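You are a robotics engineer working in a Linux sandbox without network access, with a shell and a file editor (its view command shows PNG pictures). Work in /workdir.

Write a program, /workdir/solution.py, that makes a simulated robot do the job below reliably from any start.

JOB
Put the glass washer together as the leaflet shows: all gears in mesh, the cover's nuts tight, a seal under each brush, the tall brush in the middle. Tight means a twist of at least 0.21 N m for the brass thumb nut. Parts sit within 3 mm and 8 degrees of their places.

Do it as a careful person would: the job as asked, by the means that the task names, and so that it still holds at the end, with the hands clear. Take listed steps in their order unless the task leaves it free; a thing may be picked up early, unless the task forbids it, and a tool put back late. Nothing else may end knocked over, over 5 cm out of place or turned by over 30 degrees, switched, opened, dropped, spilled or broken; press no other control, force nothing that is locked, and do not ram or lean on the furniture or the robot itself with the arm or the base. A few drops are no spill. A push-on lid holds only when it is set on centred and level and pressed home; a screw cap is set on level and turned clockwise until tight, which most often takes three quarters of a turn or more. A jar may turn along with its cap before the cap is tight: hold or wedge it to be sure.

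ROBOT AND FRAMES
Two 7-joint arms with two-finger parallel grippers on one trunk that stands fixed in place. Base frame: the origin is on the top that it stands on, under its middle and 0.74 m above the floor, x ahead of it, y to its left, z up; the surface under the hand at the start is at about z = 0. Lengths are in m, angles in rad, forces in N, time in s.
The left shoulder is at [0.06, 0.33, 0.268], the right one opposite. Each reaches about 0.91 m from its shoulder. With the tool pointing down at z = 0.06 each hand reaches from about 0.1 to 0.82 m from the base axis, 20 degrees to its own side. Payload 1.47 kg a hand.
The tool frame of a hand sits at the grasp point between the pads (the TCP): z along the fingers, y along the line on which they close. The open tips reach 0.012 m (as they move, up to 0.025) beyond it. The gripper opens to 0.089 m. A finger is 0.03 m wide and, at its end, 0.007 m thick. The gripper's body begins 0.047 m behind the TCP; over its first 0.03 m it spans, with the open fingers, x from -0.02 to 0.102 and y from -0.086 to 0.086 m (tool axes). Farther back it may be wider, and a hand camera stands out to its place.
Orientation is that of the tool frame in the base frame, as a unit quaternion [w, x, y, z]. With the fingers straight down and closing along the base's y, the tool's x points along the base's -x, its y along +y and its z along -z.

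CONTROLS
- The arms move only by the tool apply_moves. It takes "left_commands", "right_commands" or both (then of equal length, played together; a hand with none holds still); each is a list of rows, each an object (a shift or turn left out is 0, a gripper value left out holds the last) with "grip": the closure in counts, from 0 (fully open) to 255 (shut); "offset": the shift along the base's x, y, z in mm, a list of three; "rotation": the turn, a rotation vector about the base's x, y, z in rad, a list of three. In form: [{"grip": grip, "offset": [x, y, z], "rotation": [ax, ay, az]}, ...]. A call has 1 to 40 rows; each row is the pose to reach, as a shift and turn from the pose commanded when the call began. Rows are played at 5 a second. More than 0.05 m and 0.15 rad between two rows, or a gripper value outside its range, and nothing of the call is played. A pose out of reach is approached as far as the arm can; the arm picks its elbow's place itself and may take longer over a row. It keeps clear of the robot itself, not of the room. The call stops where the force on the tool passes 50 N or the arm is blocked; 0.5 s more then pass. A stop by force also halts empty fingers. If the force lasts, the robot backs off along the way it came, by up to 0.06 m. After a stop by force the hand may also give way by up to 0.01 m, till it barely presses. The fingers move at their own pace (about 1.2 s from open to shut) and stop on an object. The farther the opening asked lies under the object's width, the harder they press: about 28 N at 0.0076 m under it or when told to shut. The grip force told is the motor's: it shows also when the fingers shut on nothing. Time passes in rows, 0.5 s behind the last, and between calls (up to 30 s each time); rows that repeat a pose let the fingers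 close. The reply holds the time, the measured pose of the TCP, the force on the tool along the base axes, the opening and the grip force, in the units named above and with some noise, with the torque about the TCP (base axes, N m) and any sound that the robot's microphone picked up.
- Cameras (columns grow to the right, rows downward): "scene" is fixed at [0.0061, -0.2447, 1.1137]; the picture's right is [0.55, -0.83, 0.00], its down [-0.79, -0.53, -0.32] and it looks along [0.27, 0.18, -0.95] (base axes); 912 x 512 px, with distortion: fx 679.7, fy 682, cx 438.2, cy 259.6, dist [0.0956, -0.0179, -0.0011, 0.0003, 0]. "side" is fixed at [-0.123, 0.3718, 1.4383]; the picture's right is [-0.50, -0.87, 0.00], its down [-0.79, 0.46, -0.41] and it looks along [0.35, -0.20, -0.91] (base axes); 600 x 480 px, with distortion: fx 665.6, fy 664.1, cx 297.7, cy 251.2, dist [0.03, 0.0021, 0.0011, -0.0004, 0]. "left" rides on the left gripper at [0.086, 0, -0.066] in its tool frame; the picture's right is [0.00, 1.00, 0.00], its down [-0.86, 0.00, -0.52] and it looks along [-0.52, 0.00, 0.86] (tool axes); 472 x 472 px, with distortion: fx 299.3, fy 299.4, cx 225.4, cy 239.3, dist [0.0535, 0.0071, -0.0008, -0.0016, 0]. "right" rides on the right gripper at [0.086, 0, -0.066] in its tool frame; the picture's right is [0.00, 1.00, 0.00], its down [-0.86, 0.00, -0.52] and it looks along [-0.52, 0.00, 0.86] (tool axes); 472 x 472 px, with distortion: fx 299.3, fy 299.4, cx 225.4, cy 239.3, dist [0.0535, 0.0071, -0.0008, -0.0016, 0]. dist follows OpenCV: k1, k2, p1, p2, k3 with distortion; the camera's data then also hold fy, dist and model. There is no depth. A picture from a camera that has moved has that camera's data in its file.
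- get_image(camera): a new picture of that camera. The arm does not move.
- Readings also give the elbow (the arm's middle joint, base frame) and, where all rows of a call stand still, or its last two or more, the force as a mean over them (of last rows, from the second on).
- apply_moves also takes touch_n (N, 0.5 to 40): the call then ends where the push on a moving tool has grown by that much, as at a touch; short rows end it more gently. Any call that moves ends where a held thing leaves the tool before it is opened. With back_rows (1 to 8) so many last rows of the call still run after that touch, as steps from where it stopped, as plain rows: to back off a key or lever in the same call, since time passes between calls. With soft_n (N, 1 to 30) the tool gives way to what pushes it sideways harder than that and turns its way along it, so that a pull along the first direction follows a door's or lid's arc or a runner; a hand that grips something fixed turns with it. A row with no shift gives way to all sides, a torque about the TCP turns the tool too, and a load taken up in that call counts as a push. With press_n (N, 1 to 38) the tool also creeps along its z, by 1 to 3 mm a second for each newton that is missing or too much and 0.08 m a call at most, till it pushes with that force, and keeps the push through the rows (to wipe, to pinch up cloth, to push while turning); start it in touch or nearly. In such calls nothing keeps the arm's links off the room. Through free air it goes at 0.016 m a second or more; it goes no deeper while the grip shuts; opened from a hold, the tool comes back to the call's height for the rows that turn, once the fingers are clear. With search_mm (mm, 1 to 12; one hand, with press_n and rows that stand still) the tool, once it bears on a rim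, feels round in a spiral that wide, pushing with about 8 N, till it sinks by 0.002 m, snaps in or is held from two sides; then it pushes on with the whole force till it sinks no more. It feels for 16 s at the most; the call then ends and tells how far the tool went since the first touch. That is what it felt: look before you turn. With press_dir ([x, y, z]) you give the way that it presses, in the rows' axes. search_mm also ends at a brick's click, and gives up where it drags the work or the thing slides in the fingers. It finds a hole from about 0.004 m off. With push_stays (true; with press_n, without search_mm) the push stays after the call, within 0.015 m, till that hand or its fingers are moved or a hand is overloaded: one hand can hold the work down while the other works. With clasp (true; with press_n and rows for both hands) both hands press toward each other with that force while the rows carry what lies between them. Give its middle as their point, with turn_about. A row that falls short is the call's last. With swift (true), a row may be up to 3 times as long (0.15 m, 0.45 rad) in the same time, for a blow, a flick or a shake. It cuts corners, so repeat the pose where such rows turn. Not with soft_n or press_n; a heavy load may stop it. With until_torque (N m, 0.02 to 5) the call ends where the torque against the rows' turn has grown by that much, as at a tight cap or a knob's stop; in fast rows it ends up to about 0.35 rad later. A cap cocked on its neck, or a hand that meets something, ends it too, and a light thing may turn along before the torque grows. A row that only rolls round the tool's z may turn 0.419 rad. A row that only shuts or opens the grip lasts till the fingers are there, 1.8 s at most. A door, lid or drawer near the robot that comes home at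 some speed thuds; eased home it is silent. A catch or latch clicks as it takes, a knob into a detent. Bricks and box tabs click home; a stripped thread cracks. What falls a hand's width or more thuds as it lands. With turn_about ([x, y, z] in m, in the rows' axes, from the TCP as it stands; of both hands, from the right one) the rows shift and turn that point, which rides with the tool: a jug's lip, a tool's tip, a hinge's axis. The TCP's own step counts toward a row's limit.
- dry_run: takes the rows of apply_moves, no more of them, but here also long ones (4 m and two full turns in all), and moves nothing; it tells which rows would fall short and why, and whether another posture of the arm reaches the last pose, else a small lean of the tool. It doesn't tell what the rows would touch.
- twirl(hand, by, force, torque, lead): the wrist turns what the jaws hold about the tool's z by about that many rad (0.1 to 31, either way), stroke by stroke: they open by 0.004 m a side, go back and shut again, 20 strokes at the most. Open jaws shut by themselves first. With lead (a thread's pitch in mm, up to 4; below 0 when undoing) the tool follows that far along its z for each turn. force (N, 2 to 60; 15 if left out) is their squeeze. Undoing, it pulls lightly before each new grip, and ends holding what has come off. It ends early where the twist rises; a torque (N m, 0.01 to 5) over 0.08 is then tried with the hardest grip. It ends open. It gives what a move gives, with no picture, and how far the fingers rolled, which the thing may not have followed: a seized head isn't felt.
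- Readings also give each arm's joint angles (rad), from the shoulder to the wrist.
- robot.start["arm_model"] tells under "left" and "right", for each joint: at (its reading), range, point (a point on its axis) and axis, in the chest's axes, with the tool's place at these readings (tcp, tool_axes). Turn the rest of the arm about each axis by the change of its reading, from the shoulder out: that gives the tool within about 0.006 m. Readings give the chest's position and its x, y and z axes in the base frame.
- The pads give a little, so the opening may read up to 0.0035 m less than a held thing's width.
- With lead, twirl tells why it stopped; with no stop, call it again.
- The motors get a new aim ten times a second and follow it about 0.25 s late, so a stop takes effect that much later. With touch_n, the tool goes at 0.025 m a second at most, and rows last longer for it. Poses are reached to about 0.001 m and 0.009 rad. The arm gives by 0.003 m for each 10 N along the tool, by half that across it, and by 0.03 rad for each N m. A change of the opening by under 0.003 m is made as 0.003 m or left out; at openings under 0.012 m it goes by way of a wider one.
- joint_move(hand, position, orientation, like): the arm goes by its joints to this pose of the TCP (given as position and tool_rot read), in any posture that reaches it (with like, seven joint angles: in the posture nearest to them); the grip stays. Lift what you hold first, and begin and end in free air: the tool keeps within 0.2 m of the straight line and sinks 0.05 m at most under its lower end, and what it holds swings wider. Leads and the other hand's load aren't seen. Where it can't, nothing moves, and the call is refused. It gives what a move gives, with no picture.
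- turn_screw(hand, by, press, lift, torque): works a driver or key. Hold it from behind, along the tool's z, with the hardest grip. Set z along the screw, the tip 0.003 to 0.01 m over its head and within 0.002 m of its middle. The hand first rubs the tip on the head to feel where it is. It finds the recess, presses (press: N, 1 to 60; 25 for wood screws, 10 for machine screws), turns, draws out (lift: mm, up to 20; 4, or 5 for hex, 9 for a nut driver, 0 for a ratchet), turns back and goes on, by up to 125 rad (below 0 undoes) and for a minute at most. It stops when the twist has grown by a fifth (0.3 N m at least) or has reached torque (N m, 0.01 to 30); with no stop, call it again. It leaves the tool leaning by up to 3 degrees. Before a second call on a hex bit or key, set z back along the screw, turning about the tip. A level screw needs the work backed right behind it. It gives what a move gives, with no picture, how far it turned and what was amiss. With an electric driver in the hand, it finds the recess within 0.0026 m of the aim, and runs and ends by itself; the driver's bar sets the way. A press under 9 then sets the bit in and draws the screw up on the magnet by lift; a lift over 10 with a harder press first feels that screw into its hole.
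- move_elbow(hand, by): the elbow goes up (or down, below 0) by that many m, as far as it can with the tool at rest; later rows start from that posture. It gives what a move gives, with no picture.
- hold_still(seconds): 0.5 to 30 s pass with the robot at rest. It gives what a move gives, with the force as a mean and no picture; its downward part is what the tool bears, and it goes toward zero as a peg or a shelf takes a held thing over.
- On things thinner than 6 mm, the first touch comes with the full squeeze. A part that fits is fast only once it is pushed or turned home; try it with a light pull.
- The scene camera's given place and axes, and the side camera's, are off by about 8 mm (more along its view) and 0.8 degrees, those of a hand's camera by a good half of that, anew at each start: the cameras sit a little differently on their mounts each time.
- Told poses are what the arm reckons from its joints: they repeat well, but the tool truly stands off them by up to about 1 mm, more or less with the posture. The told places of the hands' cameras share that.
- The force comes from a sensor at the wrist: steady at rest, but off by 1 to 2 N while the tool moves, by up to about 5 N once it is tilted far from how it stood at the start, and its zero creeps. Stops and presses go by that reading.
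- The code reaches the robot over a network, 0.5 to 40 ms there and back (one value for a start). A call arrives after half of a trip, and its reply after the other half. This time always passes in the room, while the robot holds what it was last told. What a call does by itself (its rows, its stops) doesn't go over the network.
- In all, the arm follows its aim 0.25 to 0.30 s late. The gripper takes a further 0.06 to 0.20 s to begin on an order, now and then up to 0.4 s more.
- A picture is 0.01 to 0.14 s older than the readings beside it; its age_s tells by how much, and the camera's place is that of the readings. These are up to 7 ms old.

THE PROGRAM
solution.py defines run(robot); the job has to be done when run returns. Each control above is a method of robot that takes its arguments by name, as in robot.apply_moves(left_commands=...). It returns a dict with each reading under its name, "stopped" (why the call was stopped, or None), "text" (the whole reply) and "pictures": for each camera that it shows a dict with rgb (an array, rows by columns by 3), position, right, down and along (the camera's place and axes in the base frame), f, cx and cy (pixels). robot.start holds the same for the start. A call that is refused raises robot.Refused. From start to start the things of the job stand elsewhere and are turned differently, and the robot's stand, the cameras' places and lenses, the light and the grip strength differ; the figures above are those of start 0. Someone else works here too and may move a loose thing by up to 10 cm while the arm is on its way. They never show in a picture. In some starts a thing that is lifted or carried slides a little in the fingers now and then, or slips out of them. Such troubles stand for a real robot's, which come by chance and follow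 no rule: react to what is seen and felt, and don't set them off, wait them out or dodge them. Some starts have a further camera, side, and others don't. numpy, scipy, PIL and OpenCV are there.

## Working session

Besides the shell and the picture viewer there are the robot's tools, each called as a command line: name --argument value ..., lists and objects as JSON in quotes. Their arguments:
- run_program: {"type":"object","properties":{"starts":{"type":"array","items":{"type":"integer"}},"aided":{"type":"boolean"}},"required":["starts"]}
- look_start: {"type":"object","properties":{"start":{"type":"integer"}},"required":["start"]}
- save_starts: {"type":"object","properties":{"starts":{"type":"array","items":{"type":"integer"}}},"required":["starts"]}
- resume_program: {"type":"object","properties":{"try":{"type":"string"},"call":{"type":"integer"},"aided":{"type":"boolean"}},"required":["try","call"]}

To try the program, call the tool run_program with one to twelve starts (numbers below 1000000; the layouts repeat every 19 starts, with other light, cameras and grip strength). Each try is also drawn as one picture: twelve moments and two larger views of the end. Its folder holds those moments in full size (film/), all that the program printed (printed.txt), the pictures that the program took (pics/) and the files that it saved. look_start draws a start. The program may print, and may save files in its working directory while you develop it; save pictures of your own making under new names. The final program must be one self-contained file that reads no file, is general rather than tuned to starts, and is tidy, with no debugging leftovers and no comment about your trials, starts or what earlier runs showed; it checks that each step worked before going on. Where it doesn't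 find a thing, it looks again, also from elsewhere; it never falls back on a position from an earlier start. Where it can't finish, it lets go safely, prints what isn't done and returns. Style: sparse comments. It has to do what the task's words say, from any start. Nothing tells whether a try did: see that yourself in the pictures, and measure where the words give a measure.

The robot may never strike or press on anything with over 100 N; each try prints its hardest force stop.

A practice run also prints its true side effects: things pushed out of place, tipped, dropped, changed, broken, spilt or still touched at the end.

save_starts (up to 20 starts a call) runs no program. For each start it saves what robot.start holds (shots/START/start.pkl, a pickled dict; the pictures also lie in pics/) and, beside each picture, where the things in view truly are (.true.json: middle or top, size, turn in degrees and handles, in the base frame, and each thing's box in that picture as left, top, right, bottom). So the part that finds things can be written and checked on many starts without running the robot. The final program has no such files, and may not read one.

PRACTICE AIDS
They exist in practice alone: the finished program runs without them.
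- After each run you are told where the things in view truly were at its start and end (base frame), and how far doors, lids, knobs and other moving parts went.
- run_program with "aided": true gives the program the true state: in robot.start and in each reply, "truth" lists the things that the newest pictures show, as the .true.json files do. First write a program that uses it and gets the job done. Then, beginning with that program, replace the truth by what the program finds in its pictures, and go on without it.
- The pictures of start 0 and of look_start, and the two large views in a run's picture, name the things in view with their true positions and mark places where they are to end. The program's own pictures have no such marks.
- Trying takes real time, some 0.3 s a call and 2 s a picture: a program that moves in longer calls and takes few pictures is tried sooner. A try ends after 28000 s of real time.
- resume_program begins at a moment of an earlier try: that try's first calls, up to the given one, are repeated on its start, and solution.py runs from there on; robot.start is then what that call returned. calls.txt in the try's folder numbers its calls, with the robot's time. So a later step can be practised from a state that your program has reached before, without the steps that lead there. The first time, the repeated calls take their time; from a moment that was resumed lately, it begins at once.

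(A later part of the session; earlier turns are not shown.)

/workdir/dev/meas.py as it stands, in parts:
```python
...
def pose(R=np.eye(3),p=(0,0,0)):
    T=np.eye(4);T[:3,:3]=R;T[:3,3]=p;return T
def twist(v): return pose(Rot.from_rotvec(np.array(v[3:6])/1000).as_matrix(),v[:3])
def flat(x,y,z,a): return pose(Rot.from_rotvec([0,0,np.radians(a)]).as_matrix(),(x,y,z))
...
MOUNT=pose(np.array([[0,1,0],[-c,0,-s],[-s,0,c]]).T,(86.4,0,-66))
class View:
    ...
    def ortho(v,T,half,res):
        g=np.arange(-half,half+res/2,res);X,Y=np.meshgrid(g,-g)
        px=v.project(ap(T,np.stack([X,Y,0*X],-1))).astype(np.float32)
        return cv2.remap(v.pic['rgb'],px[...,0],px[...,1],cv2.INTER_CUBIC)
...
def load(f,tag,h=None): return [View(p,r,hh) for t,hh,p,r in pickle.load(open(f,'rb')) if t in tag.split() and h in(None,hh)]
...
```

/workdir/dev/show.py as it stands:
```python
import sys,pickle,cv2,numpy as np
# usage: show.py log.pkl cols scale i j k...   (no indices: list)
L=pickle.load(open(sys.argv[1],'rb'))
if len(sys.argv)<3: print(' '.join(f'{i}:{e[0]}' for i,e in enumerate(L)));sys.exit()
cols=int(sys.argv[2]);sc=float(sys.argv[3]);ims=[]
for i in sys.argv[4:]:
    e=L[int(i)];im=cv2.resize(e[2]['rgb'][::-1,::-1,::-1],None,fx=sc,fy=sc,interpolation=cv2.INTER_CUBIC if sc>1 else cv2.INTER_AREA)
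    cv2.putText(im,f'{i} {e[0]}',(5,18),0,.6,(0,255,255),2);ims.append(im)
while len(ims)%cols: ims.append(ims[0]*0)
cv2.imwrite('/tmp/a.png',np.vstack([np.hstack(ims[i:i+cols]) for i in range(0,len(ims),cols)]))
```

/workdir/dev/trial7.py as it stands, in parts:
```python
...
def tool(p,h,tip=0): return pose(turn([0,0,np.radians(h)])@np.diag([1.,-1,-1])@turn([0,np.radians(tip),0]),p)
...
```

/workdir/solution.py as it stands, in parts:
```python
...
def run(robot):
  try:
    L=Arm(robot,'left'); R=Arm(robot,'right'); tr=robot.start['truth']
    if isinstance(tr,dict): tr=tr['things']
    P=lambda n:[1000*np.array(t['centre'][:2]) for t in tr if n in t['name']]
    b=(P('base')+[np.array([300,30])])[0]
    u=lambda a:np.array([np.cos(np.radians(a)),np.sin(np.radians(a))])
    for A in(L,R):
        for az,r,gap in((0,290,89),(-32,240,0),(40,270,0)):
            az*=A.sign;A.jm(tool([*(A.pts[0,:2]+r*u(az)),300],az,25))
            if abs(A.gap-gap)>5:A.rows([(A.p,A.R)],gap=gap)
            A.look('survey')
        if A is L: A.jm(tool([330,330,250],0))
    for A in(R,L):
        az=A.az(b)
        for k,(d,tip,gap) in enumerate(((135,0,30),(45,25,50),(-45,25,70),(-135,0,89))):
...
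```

run_program --starts '[0,1,2,3]' --aided true

```text
start 0: the program ran to its end; ended at 82 s after 67 calls; force stops 0; side effects: none; picture: runs/008_start0/film.png
truly, at the start (base frame, m): glass washer base middle [0.28, 0.054, 0.044], turned 173.0 degrees; gear cover middle [0.386, 0.338, 0.016], turned -85.0 degrees; orange drive pinion middle [0.319, -0.383, 0.013], turned -92.0 degrees; white brush gear middle [0.234, -0.194, 0.048], turned -92.0 degrees; shaft seal middle [0.394, -0.182, 0.01], turned -92.0 degrees; short brush middle [0.219, 0.416, 0.06], turned -85.0 degrees; white brush gear middle [0.232, -0.287, 0.048], turned -92.0 degrees; shaft seal middle [0.393, -0.237, 0.01], turned -92.0 degrees; short brush middle [0.227, 0.324, 0.06], turned -85.0 degrees; white brush gear middle [0.229, -0.38, 0.048], turned -92.0 degrees; shaft seal middle [0.392, -0.292, 0.01], turned -92.0 degrees; short brush middle [0.235, 0.233, 0.06], turned -85.0 degrees; white brush gear middle [0.324, -0.197, 0.048], turned -92.0 degrees; shaft seal middle [0.39, -0.347, 0.01], turned -92.0 degrees; short brush middle [0.464, -0.194, 0.06], turned -92.0 degrees; white brush gear middle [0.322, -0.29, 0.048], turned -92.0 degrees
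truly, at the end (base frame, m): glass washer base middle [0.28, 0.054, 0.044], turned 173.0 degrees; gear cover middle [0.386, 0.338, 0.016], turned -85.0 degrees; orange drive pinion middle [0.319, -0.383, 0.013], turned -92.0 degrees; white brush gear middle [0.234, -0.194, 0.048], turned -92.0 degrees; shaft seal middle [0.394, -0.182, 0.01], turned -92.0 degrees; short brush middle [0.219, 0.416, 0.06], turned -85.0 degrees; white brush gear middle [0.232, -0.287, 0.048], turned -92.0 degrees; shaft seal middle [0.393, -0.237, 0.01], turned -92.0 degrees; short brush middle [0.227, 0.324, 0.06], turned -85.0 degrees; white brush gear middle [0.229, -0.38, 0.048], turned -92.0 degrees; shaft seal middle [0.392, -0.292, 0.01], turned -92.0 degrees; short brush middle [0.235, 0.233, 0.06], turned -85.0 degrees; white brush gear middle [0.324, -0.197, 0.048], turned -92.0 degrees; shaft seal middle [0.39, -0.347, 0.01], turned -92.0 degrees; short brush middle [0.464, -0.194, 0.06], turned -92.0 degrees; white brush gear middle [0.322, -0.29, 0.048], turned -92.0 degrees
r 41.0 near 176 [-0.3  0.2 -0.5][ 1.96 -0.28 -0.26] [ 228.7 -379.8  149.5] gap 40.0 0.0 F [-0.3 -0.3  0.5] [ 0.03 -0.07 -0.02] q3 -0.012  
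l 66.6 near 180 [ 0.5 -0.8  0.6][-3.87  7.21 -0.01] [219.5 415.2 190.6] gap 40.0 0.1 F [0.1 0.  0.3] [0.02 0.02 0.  ] q3 -0.009

start 1: the program ran to its end; ended at 70 s after 53 calls; force stops 0; side effects: none; picture: runs/008_start1/film.png
truly, at the start (base frame, m): glass washer base middle [0.307, 0.024, 0.044], turned 163.0 degrees; gear cover middle [0.418, 0.332, 0.016], turned -89.0 degrees; orange drive pinion middle [0.337, -0.367, 0.013], turned -84.0 degrees; white brush gear middle [0.228, -0.192, 0.048], turned -84.0 degrees; shaft seal middle [0.386, -0.158, 0.01], turned -84.0 degrees; short brush middle [0.256, 0.42, 0.06], turned -89.0 degrees; white brush gear middle [0.238, -0.284, 0.048], turned -84.0 degrees; shaft seal middle [0.392, -0.213, 0.01], turned -84.0 degrees; short brush middle [0.258, 0.328, 0.06], turned -89.0 degrees; white brush gear middle [0.165, -0.435, 0.043], turned -6.0 degrees; shaft seal middle [0.397, -0.268, 0.01], turned -84.0 degrees; short brush middle [0.261, 0.236, 0.06], turned -89.0 degrees; white brush gear middle [0.318, -0.182, 0.048], turned -84.0 degrees; shaft seal middle [0.403, -0.322, 0.01], turned -84.0 degrees; short brush middle [0.457, -0.161, 0.06], turned -84.0 degrees; white brush gear middle [0.328, -0.275, 0.048], turned -84.0 degrees
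truly, at the end (base frame, m): glass washer base middle [0.307, 0.024, 0.044], turned 163.0 degrees; gear cover middle [0.418, 0.332, 0.016], turned -89.0 degrees; orange drive pinion middle [0.337, -0.367, 0.013], turned -84.0 degrees; white brush gear middle [0.228, -0.192, 0.048], turned -84.0 degrees; shaft seal middle [0.386, -0.158, 0.01], turned -84.0 degrees; short brush middle [0.256, 0.42, 0.06], turned -89.0 degrees; white brush gear middle [0.238, -0.284, 0.048], turned -84.0 degrees; shaft seal middle [0.392, -0.213, 0.01], turned -84.0 degrees; short brush middle [0.258, 0.328, 0.06], turned -89.0 degrees; white brush gear middle [0.165, -0.435, 0.043], turned -6.0 degrees; shaft seal middle [0.397, -0.268, 0.01], turned -84.0 degrees; short brush middle [0.261, 0.236, 0.06], turned -89.0 degrees; white brush gear middle [0.318, -0.182, 0.048], turned -84.0 degrees; shaft seal middle [0.403, -0.322, 0.01], turned -84.0 degrees; short brush middle [0.457, -0.161, 0.06], turned -84.0 degrees; white brush gear middle [0.328, -0.275, 0.048], turned -84.0 degrees
r 40.1 near 148 [-0.1  0.1  0.3][0. 0. 0.] [ 164.9 -434.9  150.3] gap 40.4 0.1 F [-0.1 -0.1  0.1] [ 0.01 -0.02 -0.01] q3 -0.009  
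l 66.5 near 215 [ 0.2 -0.6 -0.1][-1.09 -4.33  3.91] [256.2 419.4 189.9] gap 40.4 0.0 F [ 0.  -0.4  0.2] [0.06 0.02 0.  ] q3 -0.007

start 2: the program ran to its end; ended at 71 s after 53 calls; force stops 0; side effects: none; picture: runs/008_start2/film.png
truly, at the start (base frame, m): glass washer base middle [0.273, 0.015, 0.044], turned 5.0 degrees; gear cover middle [0.409, 0.307, 0.016], turned -90.0 degrees; orange drive pinion middle [0.342, -0.374, 0.013], turned -87.0 degrees; white brush gear middle [0.242, -0.193, 0.048], turned -87.0 degrees; shaft seal middle [0.401, -0.167, 0.01], turned -87.0 degrees; short brush middle [0.209, 0.431, 0.06], turned 123.0 degrees; white brush gear middle [0.247, -0.286, 0.048], turned -87.0 degrees; shaft seal middle [0.404, -0.222, 0.01], turned -87.0 degrees; short brush middle [0.249, 0.307, 0.06], turned -90.0 degrees; white brush gear middle [0.203, -0.474, 0.043], turned -127.0 degrees; shaft seal middle [0.407, -0.277, 0.01], turned -87.0 degrees; short brush middle [0.249, 0.215, 0.06], turned -90.0 degrees; white brush gear middle [0.332, -0.188, 0.048], turned -87.0 degrees; shaft seal middle [0.41, -0.332, 0.01], turned -87.0 degrees; short brush middle [0.471, -0.173, 0.06], turned -87.0 degrees; white brush gear middle [0.337, -0.281, 0.048], turned -87.0 degrees
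truly, at the end (base frame, m): glass washer base middle [0.273, 0.015, 0.044], turned 5.0 degrees; gear cover middle [0.409, 0.307, 0.016], turned -90.0 degrees; orange drive pinion middle [0.342, -0.374, 0.013], turned -87.0 degrees; white brush gear middle [0.242, -0.193, 0.048], turned -87.0 degrees; shaft seal middle [0.401, -0.167, 0.01], turned -87.0 degrees; short brush middle [0.209, 0.431, 0.06], turned 123.0 degrees; white brush gear middle [0.247, -0.286, 0.048], turned -87.0 degrees; shaft seal middle [0.404, -0.222, 0.01], turned -87.0 degrees; short brush middle [0.249, 0.307, 0.06], turned -90.0 degrees; white brush gear middle [0.203, -0.474, 0.043], turned -127.0 degrees; shaft seal middle [0.407, -0.277, 0.01], turned -87.0 degrees; short brush middle [0.249, 0.215, 0.06], turned -90.0 degrees; white brush gear middle [0.332, -0.188, 0.048], turned -87.0 degrees; shaft seal middle [0.41, -0.332, 0.01], turned -87.0 degrees; short brush middle [0.471, -0.173, 0.06], turned -87.0 degrees; white brush gear middle [0.337, -0.281, 0.048], turned -87.0 degrees
r 40.9 near 203 [ 0.4  0.7 -0.2][ 0.77  1.85 -0.  ] [ 203.4 -473.3  149.8] gap 40.3 0.2 F [0.  0.1 0.1] [-0.01  0.    0.01] q3 -0.007  
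l 67.2 near 180 [ 0.3 -0.7  0. ][ 5.51  1.42 -3.23] [209.3 430.3 190. ] gap 39.9 0.0 F [-0.1 -0.4  0.1] [ 0.05 -0.01 -0.01] q3 -0.021

start 3: the program crashed; ended at 12 s after 9 calls; force stops 0; side effects: none; picture: runs/008_start3/film.png
truly, at the start (base frame, m): glass washer base middle [0.321, 0.128, 0.044], turned -160.0 degrees; gear cover middle [0.398, 0.428, 0.016], turned -91.0 degrees; orange drive pinion middle [0.389, -0.27, 0.013], turned -85.0 degrees; white brush gear middle [0.284, -0.092, 0.048], turned -85.0 degrees; shaft seal middle [0.442, -0.062, 0.01], turned -85.0 degrees; short brush middle [0.154, 0.519, 0.055], turned -20.0 degrees; white brush gear middle [0.292, -0.185, 0.048], turned -85.0 degrees; shaft seal middle [0.447, -0.117, 0.01], turned -85.0 degrees; short brush middle [0.238, 0.43, 0.06], turned -91.0 degrees; white brush gear middle [0.252, -0.383, 0.043], turned -102.0 degrees; shaft seal middle [0.451, -0.172, 0.01], turned -85.0 degrees; short brush middle [0.237, 0.338, 0.06], turned -91.0 degrees; white brush gear middle [0.374, -0.085, 0.048], turned -85.0 degrees; shaft seal middle [0.455, -0.227, 0.01], turned -85.0 degrees; short brush middle [0.513, -0.067, 0.06], turned -85.0 degrees; white brush gear middle [0.381, -0.177, 0.048], turned -85.0 degrees
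truly, at the end (base frame, m): glass washer base middle [0.321, 0.128, 0.044], turned -160.0 degrees; gear cover middle [0.398, 0.428, 0.016], turned -91.0 degrees; orange drive pinion middle [0.389, -0.27, 0.013], turned -85.0 degrees; white brush gear middle [0.284, -0.092, 0.048], turned -85.0 degrees; shaft seal middle [0.442, -0.062, 0.01], turned -85.0 degrees; white brush gear middle [0.292, -0.185, 0.048], turned -85.0 degrees; shaft seal middle [0.447, -0.117, 0.01], turned -85.0 degrees; short brush middle [0.238, 0.43, 0.06], turned -91.0 degrees; white brush gear middle [0.252, -0.383, 0.043], turned -102.0 degrees; shaft seal middle [0.451, -0.172, 0.01], turned -85.0 degrees; short brush middle [0.237, 0.338, 0.06], turned -91.0 degrees; white brush gear middle [0.374, -0.085, 0.048], turned -85.0 degrees; shaft seal middle [0.455, -0.227, 0.01], turned -85.0 degrees; short brush middle [0.513, -0.067, 0.06], turned -85.0 degrees; white brush gear middle [0.381, -0.177, 0.048], turned -85.0 degrees; shaft seal middle [0.46, -0.282, 0.01], turned -85.0 degrees
[ 349.9 -330.2  300. ]  jm 12.3s [ 60.  122.1  -9.5] [-484.5    11.09 2291.14] dq 1.81 stopped (right hand): the arm was blocked; the commanded pose is now the measured one
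Traceback (most recent call last):
  File "solution.py", line 66, in run
    az*=A.sign;A.jm(tool([*(A.pts[0,:2]+r*u(az)),300],az,25))
               ~~~~^^^^^^^^^^^^^^^^^^^^^^^^^^^^^^^^^^^^^^^^^^
  File "solution.py", line 39, in jm
    if r['stopped']: raise Exception(r['stopped'])
                     ^^^^^^^^^^^^^^^^^^^^^^^^^^^^^
Exception: stopped (right hand): the arm was blocked; the commanded pose is now the measured one
```

```bash
cd /workdir; ls -la --time-style=full-iso runs/*/log.pkl
```

```text
-rw-r--r-- 1 agent agent 25456224 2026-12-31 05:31:17.665837094 +0000 runs/004_start0/log.pkl
-rw-r--r-- 1 agent agent 27469027 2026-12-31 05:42:13.645861069 +0000 runs/005_start0/log.pkl
-rw-r--r-- 1 agent agent 26126888 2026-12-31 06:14:01.956451610 +0000 runs/006_start0/log.pkl
-rw-r--r-- 1 agent agent 13399023 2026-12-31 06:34:58.336497530 +0000 runs/007_start0/log.pkl
-rw-r--r-- 1 agent agent 17469266 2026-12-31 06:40:31.544509708 +0000 runs/008_start0/log.pkl
-rw-r--r-- 1 agent agent 12101479 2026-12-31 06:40:15.532509123 +0000 runs/008_start1/log.pkl
-rw-r--r-- 1 agent agent 12101479 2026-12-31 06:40:14.168509073 +0000 runs/008_start2/log.pkl
-rw-r--r-- 1 agent agent  2016535 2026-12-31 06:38:56.049203970 +0000 runs/008_start3/log.pkl
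```

View /workdir/runs/008_start3/film.png

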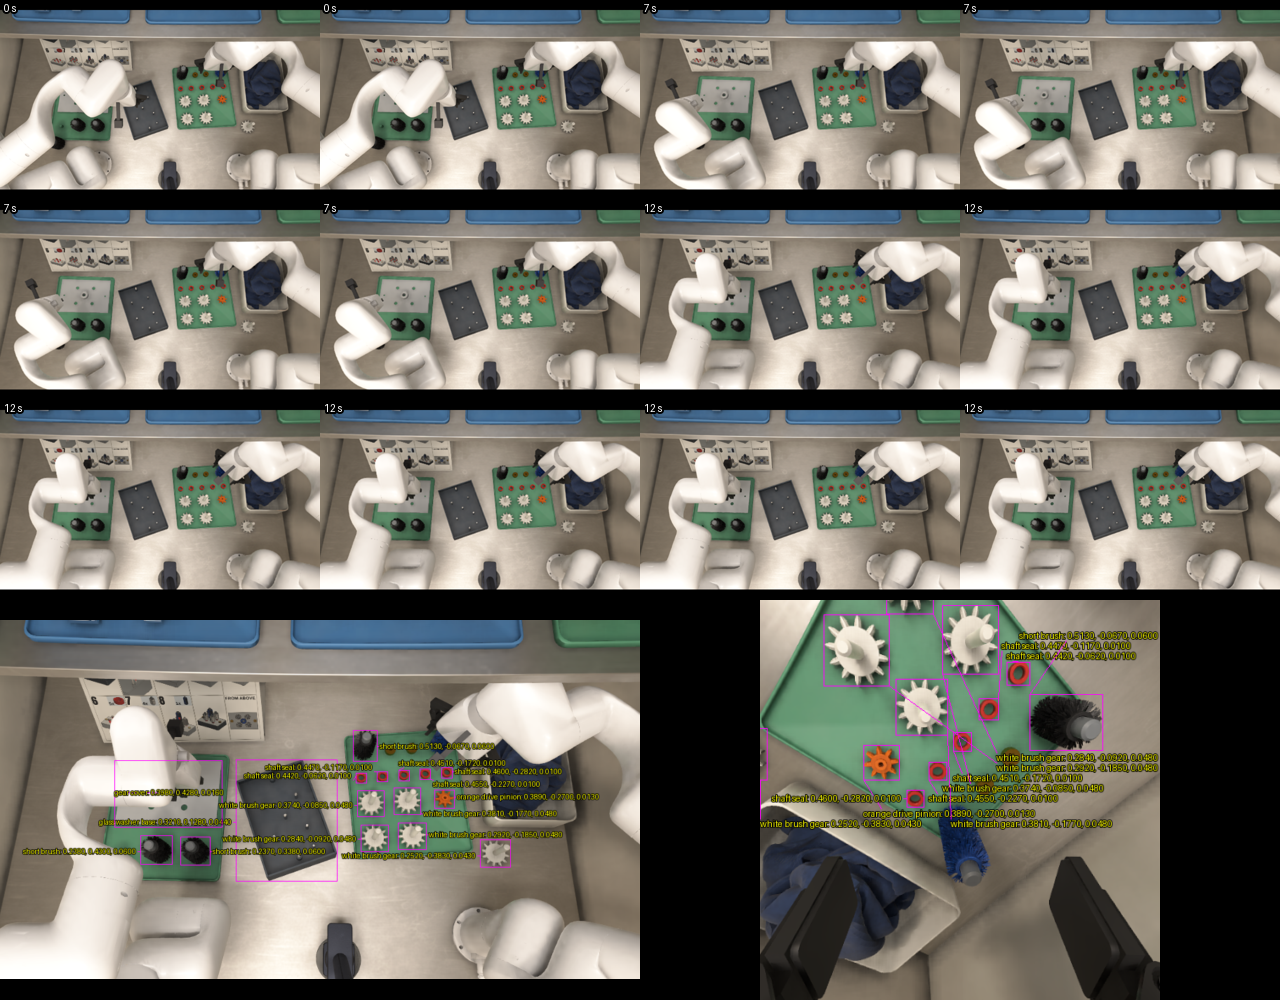

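```bash
cd /workdir && cp solution.py dev/collect.py; for k in 0 1 2 3; do grep -m5 joint_move runs/008_start$k/calls.txt | tr '\n' ';'; echo; done; python3 dev/show.py runs/008_start0/log.pkl; python3 dev/show.py runs/008_start0/log.pkl 2 1.6 18 20 22 24
```

```text
1 3.6 s joint_move;3 5.0 s joint_move;6 9.2 s joint_move;8 10.8 s joint_move;9 14.5 s joint_move;
1 3.5 s joint_move;3 4.9 s joint_move;6 9.0 s joint_move;8 10.6 s joint_move;9 14.0 s joint_move;
1 3.7 s joint_move;3 5.1 s joint_move;6 9.2 s joint_move;8 10.7 s joint_move;9 14.1 s joint_move;
1 3.4 s joint_move;3 4.8 s joint_move;6 8.9 s joint_move;8 10.4 s joint_move;9 12.3 s joint_move;
0:survey 1:survey 2:survey 3:survey 4:survey 5:survey 6:base 7:base 8:base 9:base 10:near 11:far 12:base 13:base 14:base 15:base 16:near 17:far 18:body 19:self 20:body 21:self 22:body 23:self 24:body 25:self
```

View /tmp/a.png

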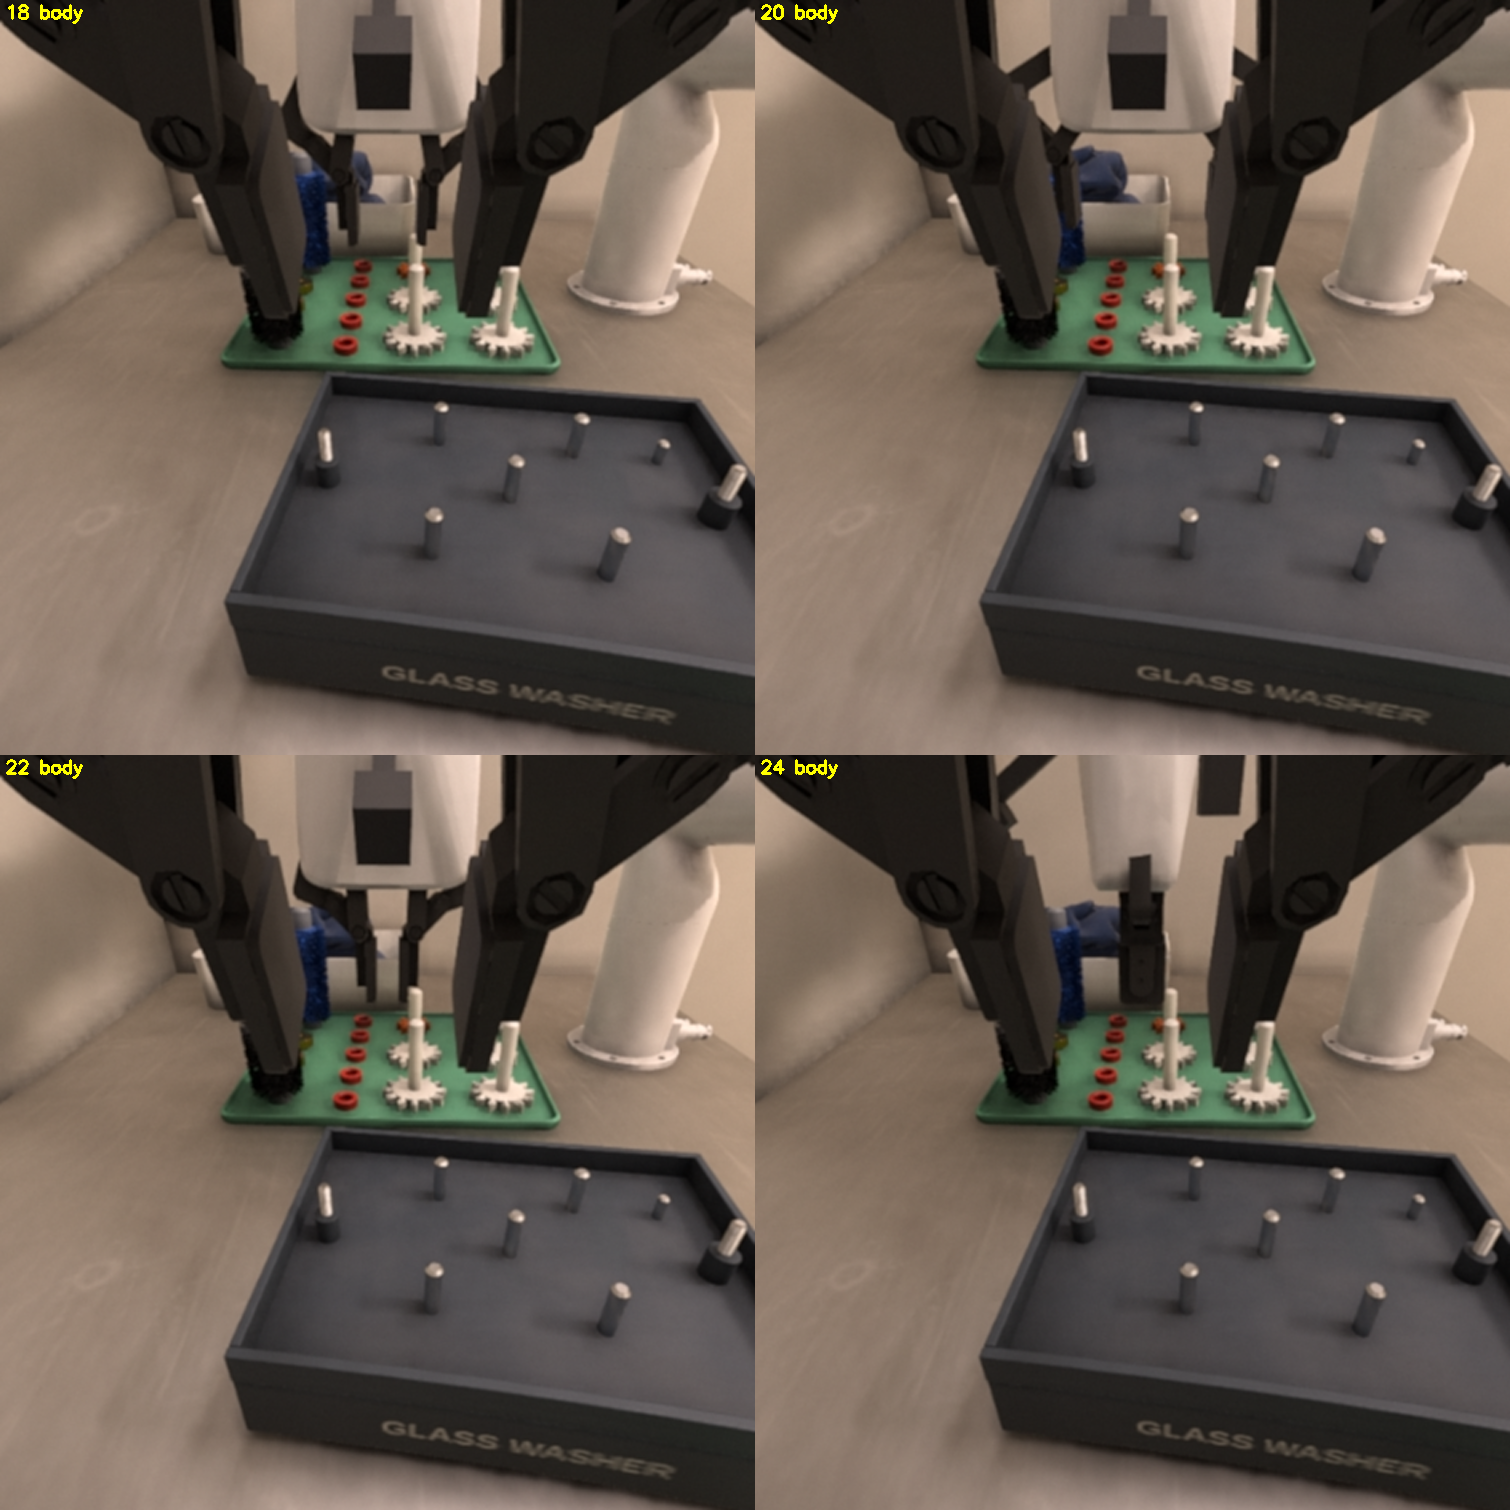

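```bash
cd /workdir && cat > /tmp/s.py <<'E'
import sys;sys.path.insert(0,'dev')
from meas import *
B=load('runs/008_start0/log.pkl','body');S=load('runs/008_start0/log.pkl','self');ims=[]
for k,(b,s) in enumerate(zip(B,S)):
    b.T=b.tool@MOUNT@twist([-4.62,1.25,-5.08,-7.69,2.44,-3.26])
    R=np.array([[0,1,0],[0,0,-1],[-1,0,0]] if k<3 else [[1,0,0],[0,0,-1],[0,1,0]]).T
    im=b.ortho(s.tool@pose(R,(10*(k<3),0,-20)),100,.4)[:,:,::-1].copy()
    for a in range(0,501,50): im[a,::4]=(255,255,0);im[::4,a]=(255,255,0)
    ims.append(im)
top=np.hstack(ims);ims=[]
for k in range(19):
    s=pickle.load(open(f'shots/{k}/start.pkl','rb'))['pictures']
    v=View(s['scene'] if s['scene']['position'][2]>.9 or 'side' not in s else s['side']);im=v.ortho(flat(400,0,615,0),200,2)[:200,:200,::-1].copy()
    for a in range(0,200,25): im[::4,a]=(255,255,0)
    im[:,100]=(0,0,255);ims.append(im)
ims.append(im*0)
cv2.imwrite('/tmp/a.png',np.vstack([top[:,:2000],np.hstack(ims[:10]),np.hstack(ims[10:])]))
E
python3 /tmp/s.py
```

```text
(no output)
```

View /tmp/a.png

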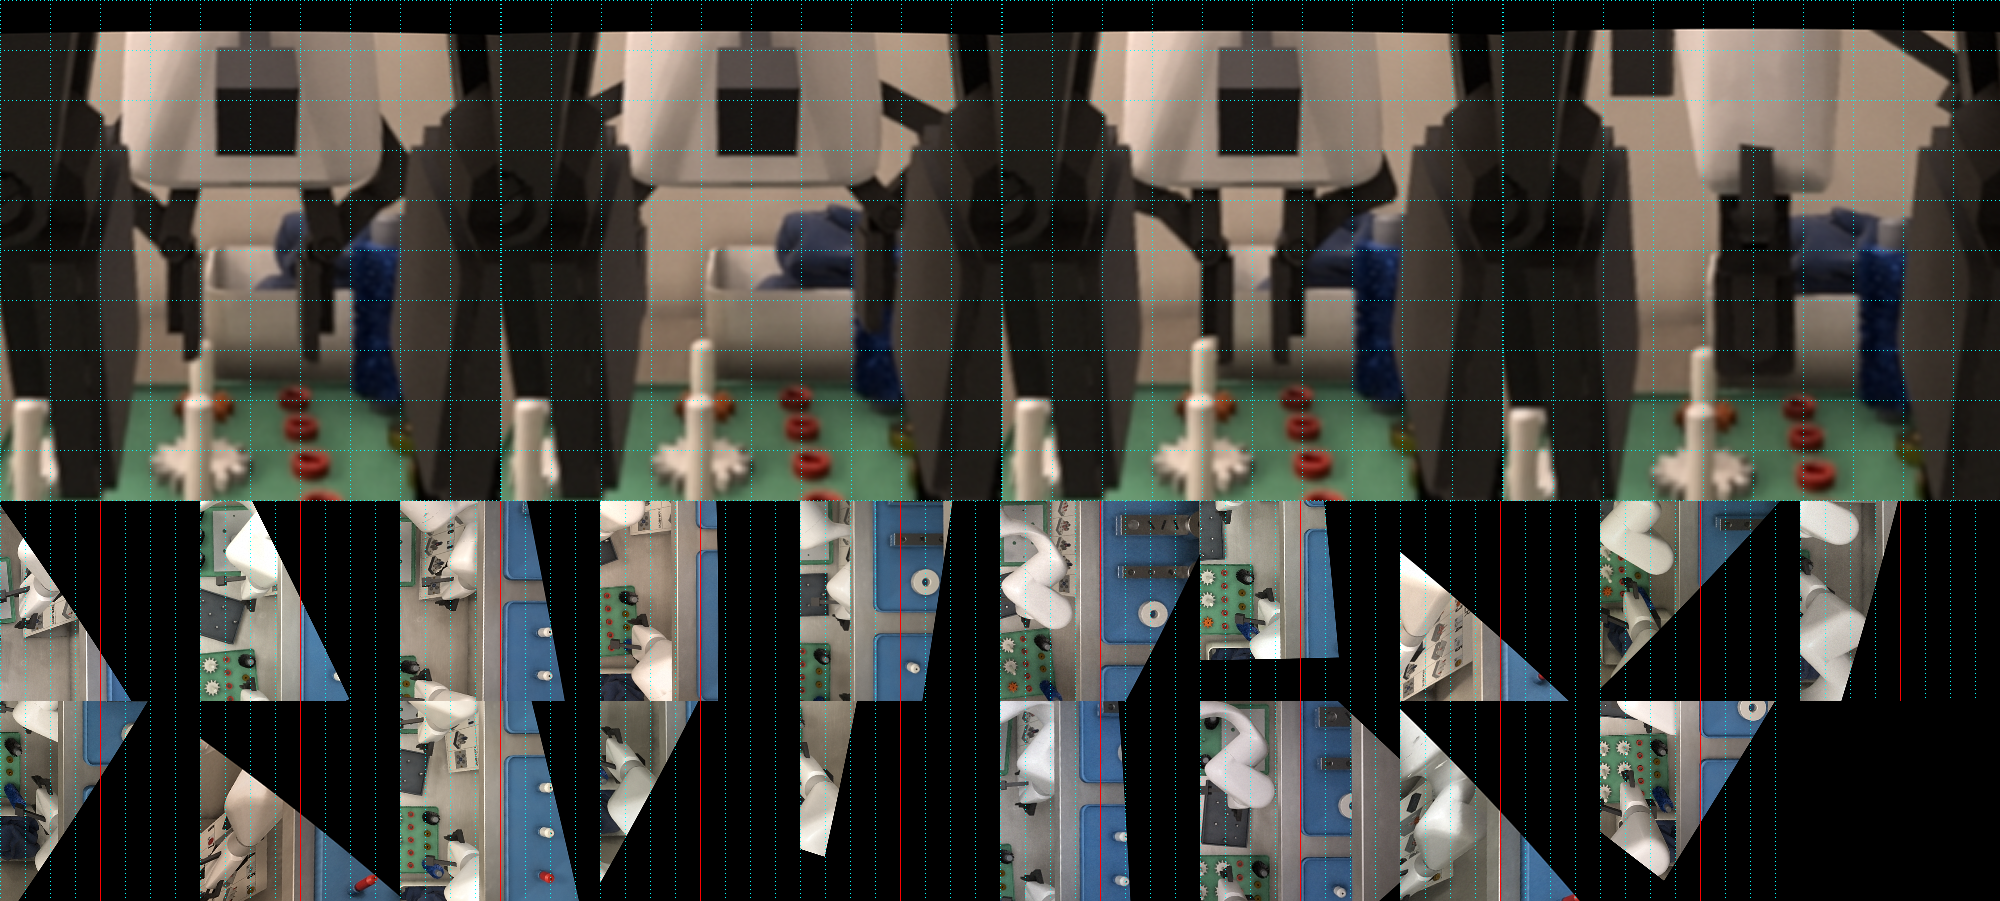

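```bash
cd /workdir
sed -i 's/^    for A in(L,R):$/    for A in(L,R):\n        A.go([min(A.p[0],380),A.p[1],215])/' solution.py; cp solution.py dev/collect.py
```

```text
(no output)
```

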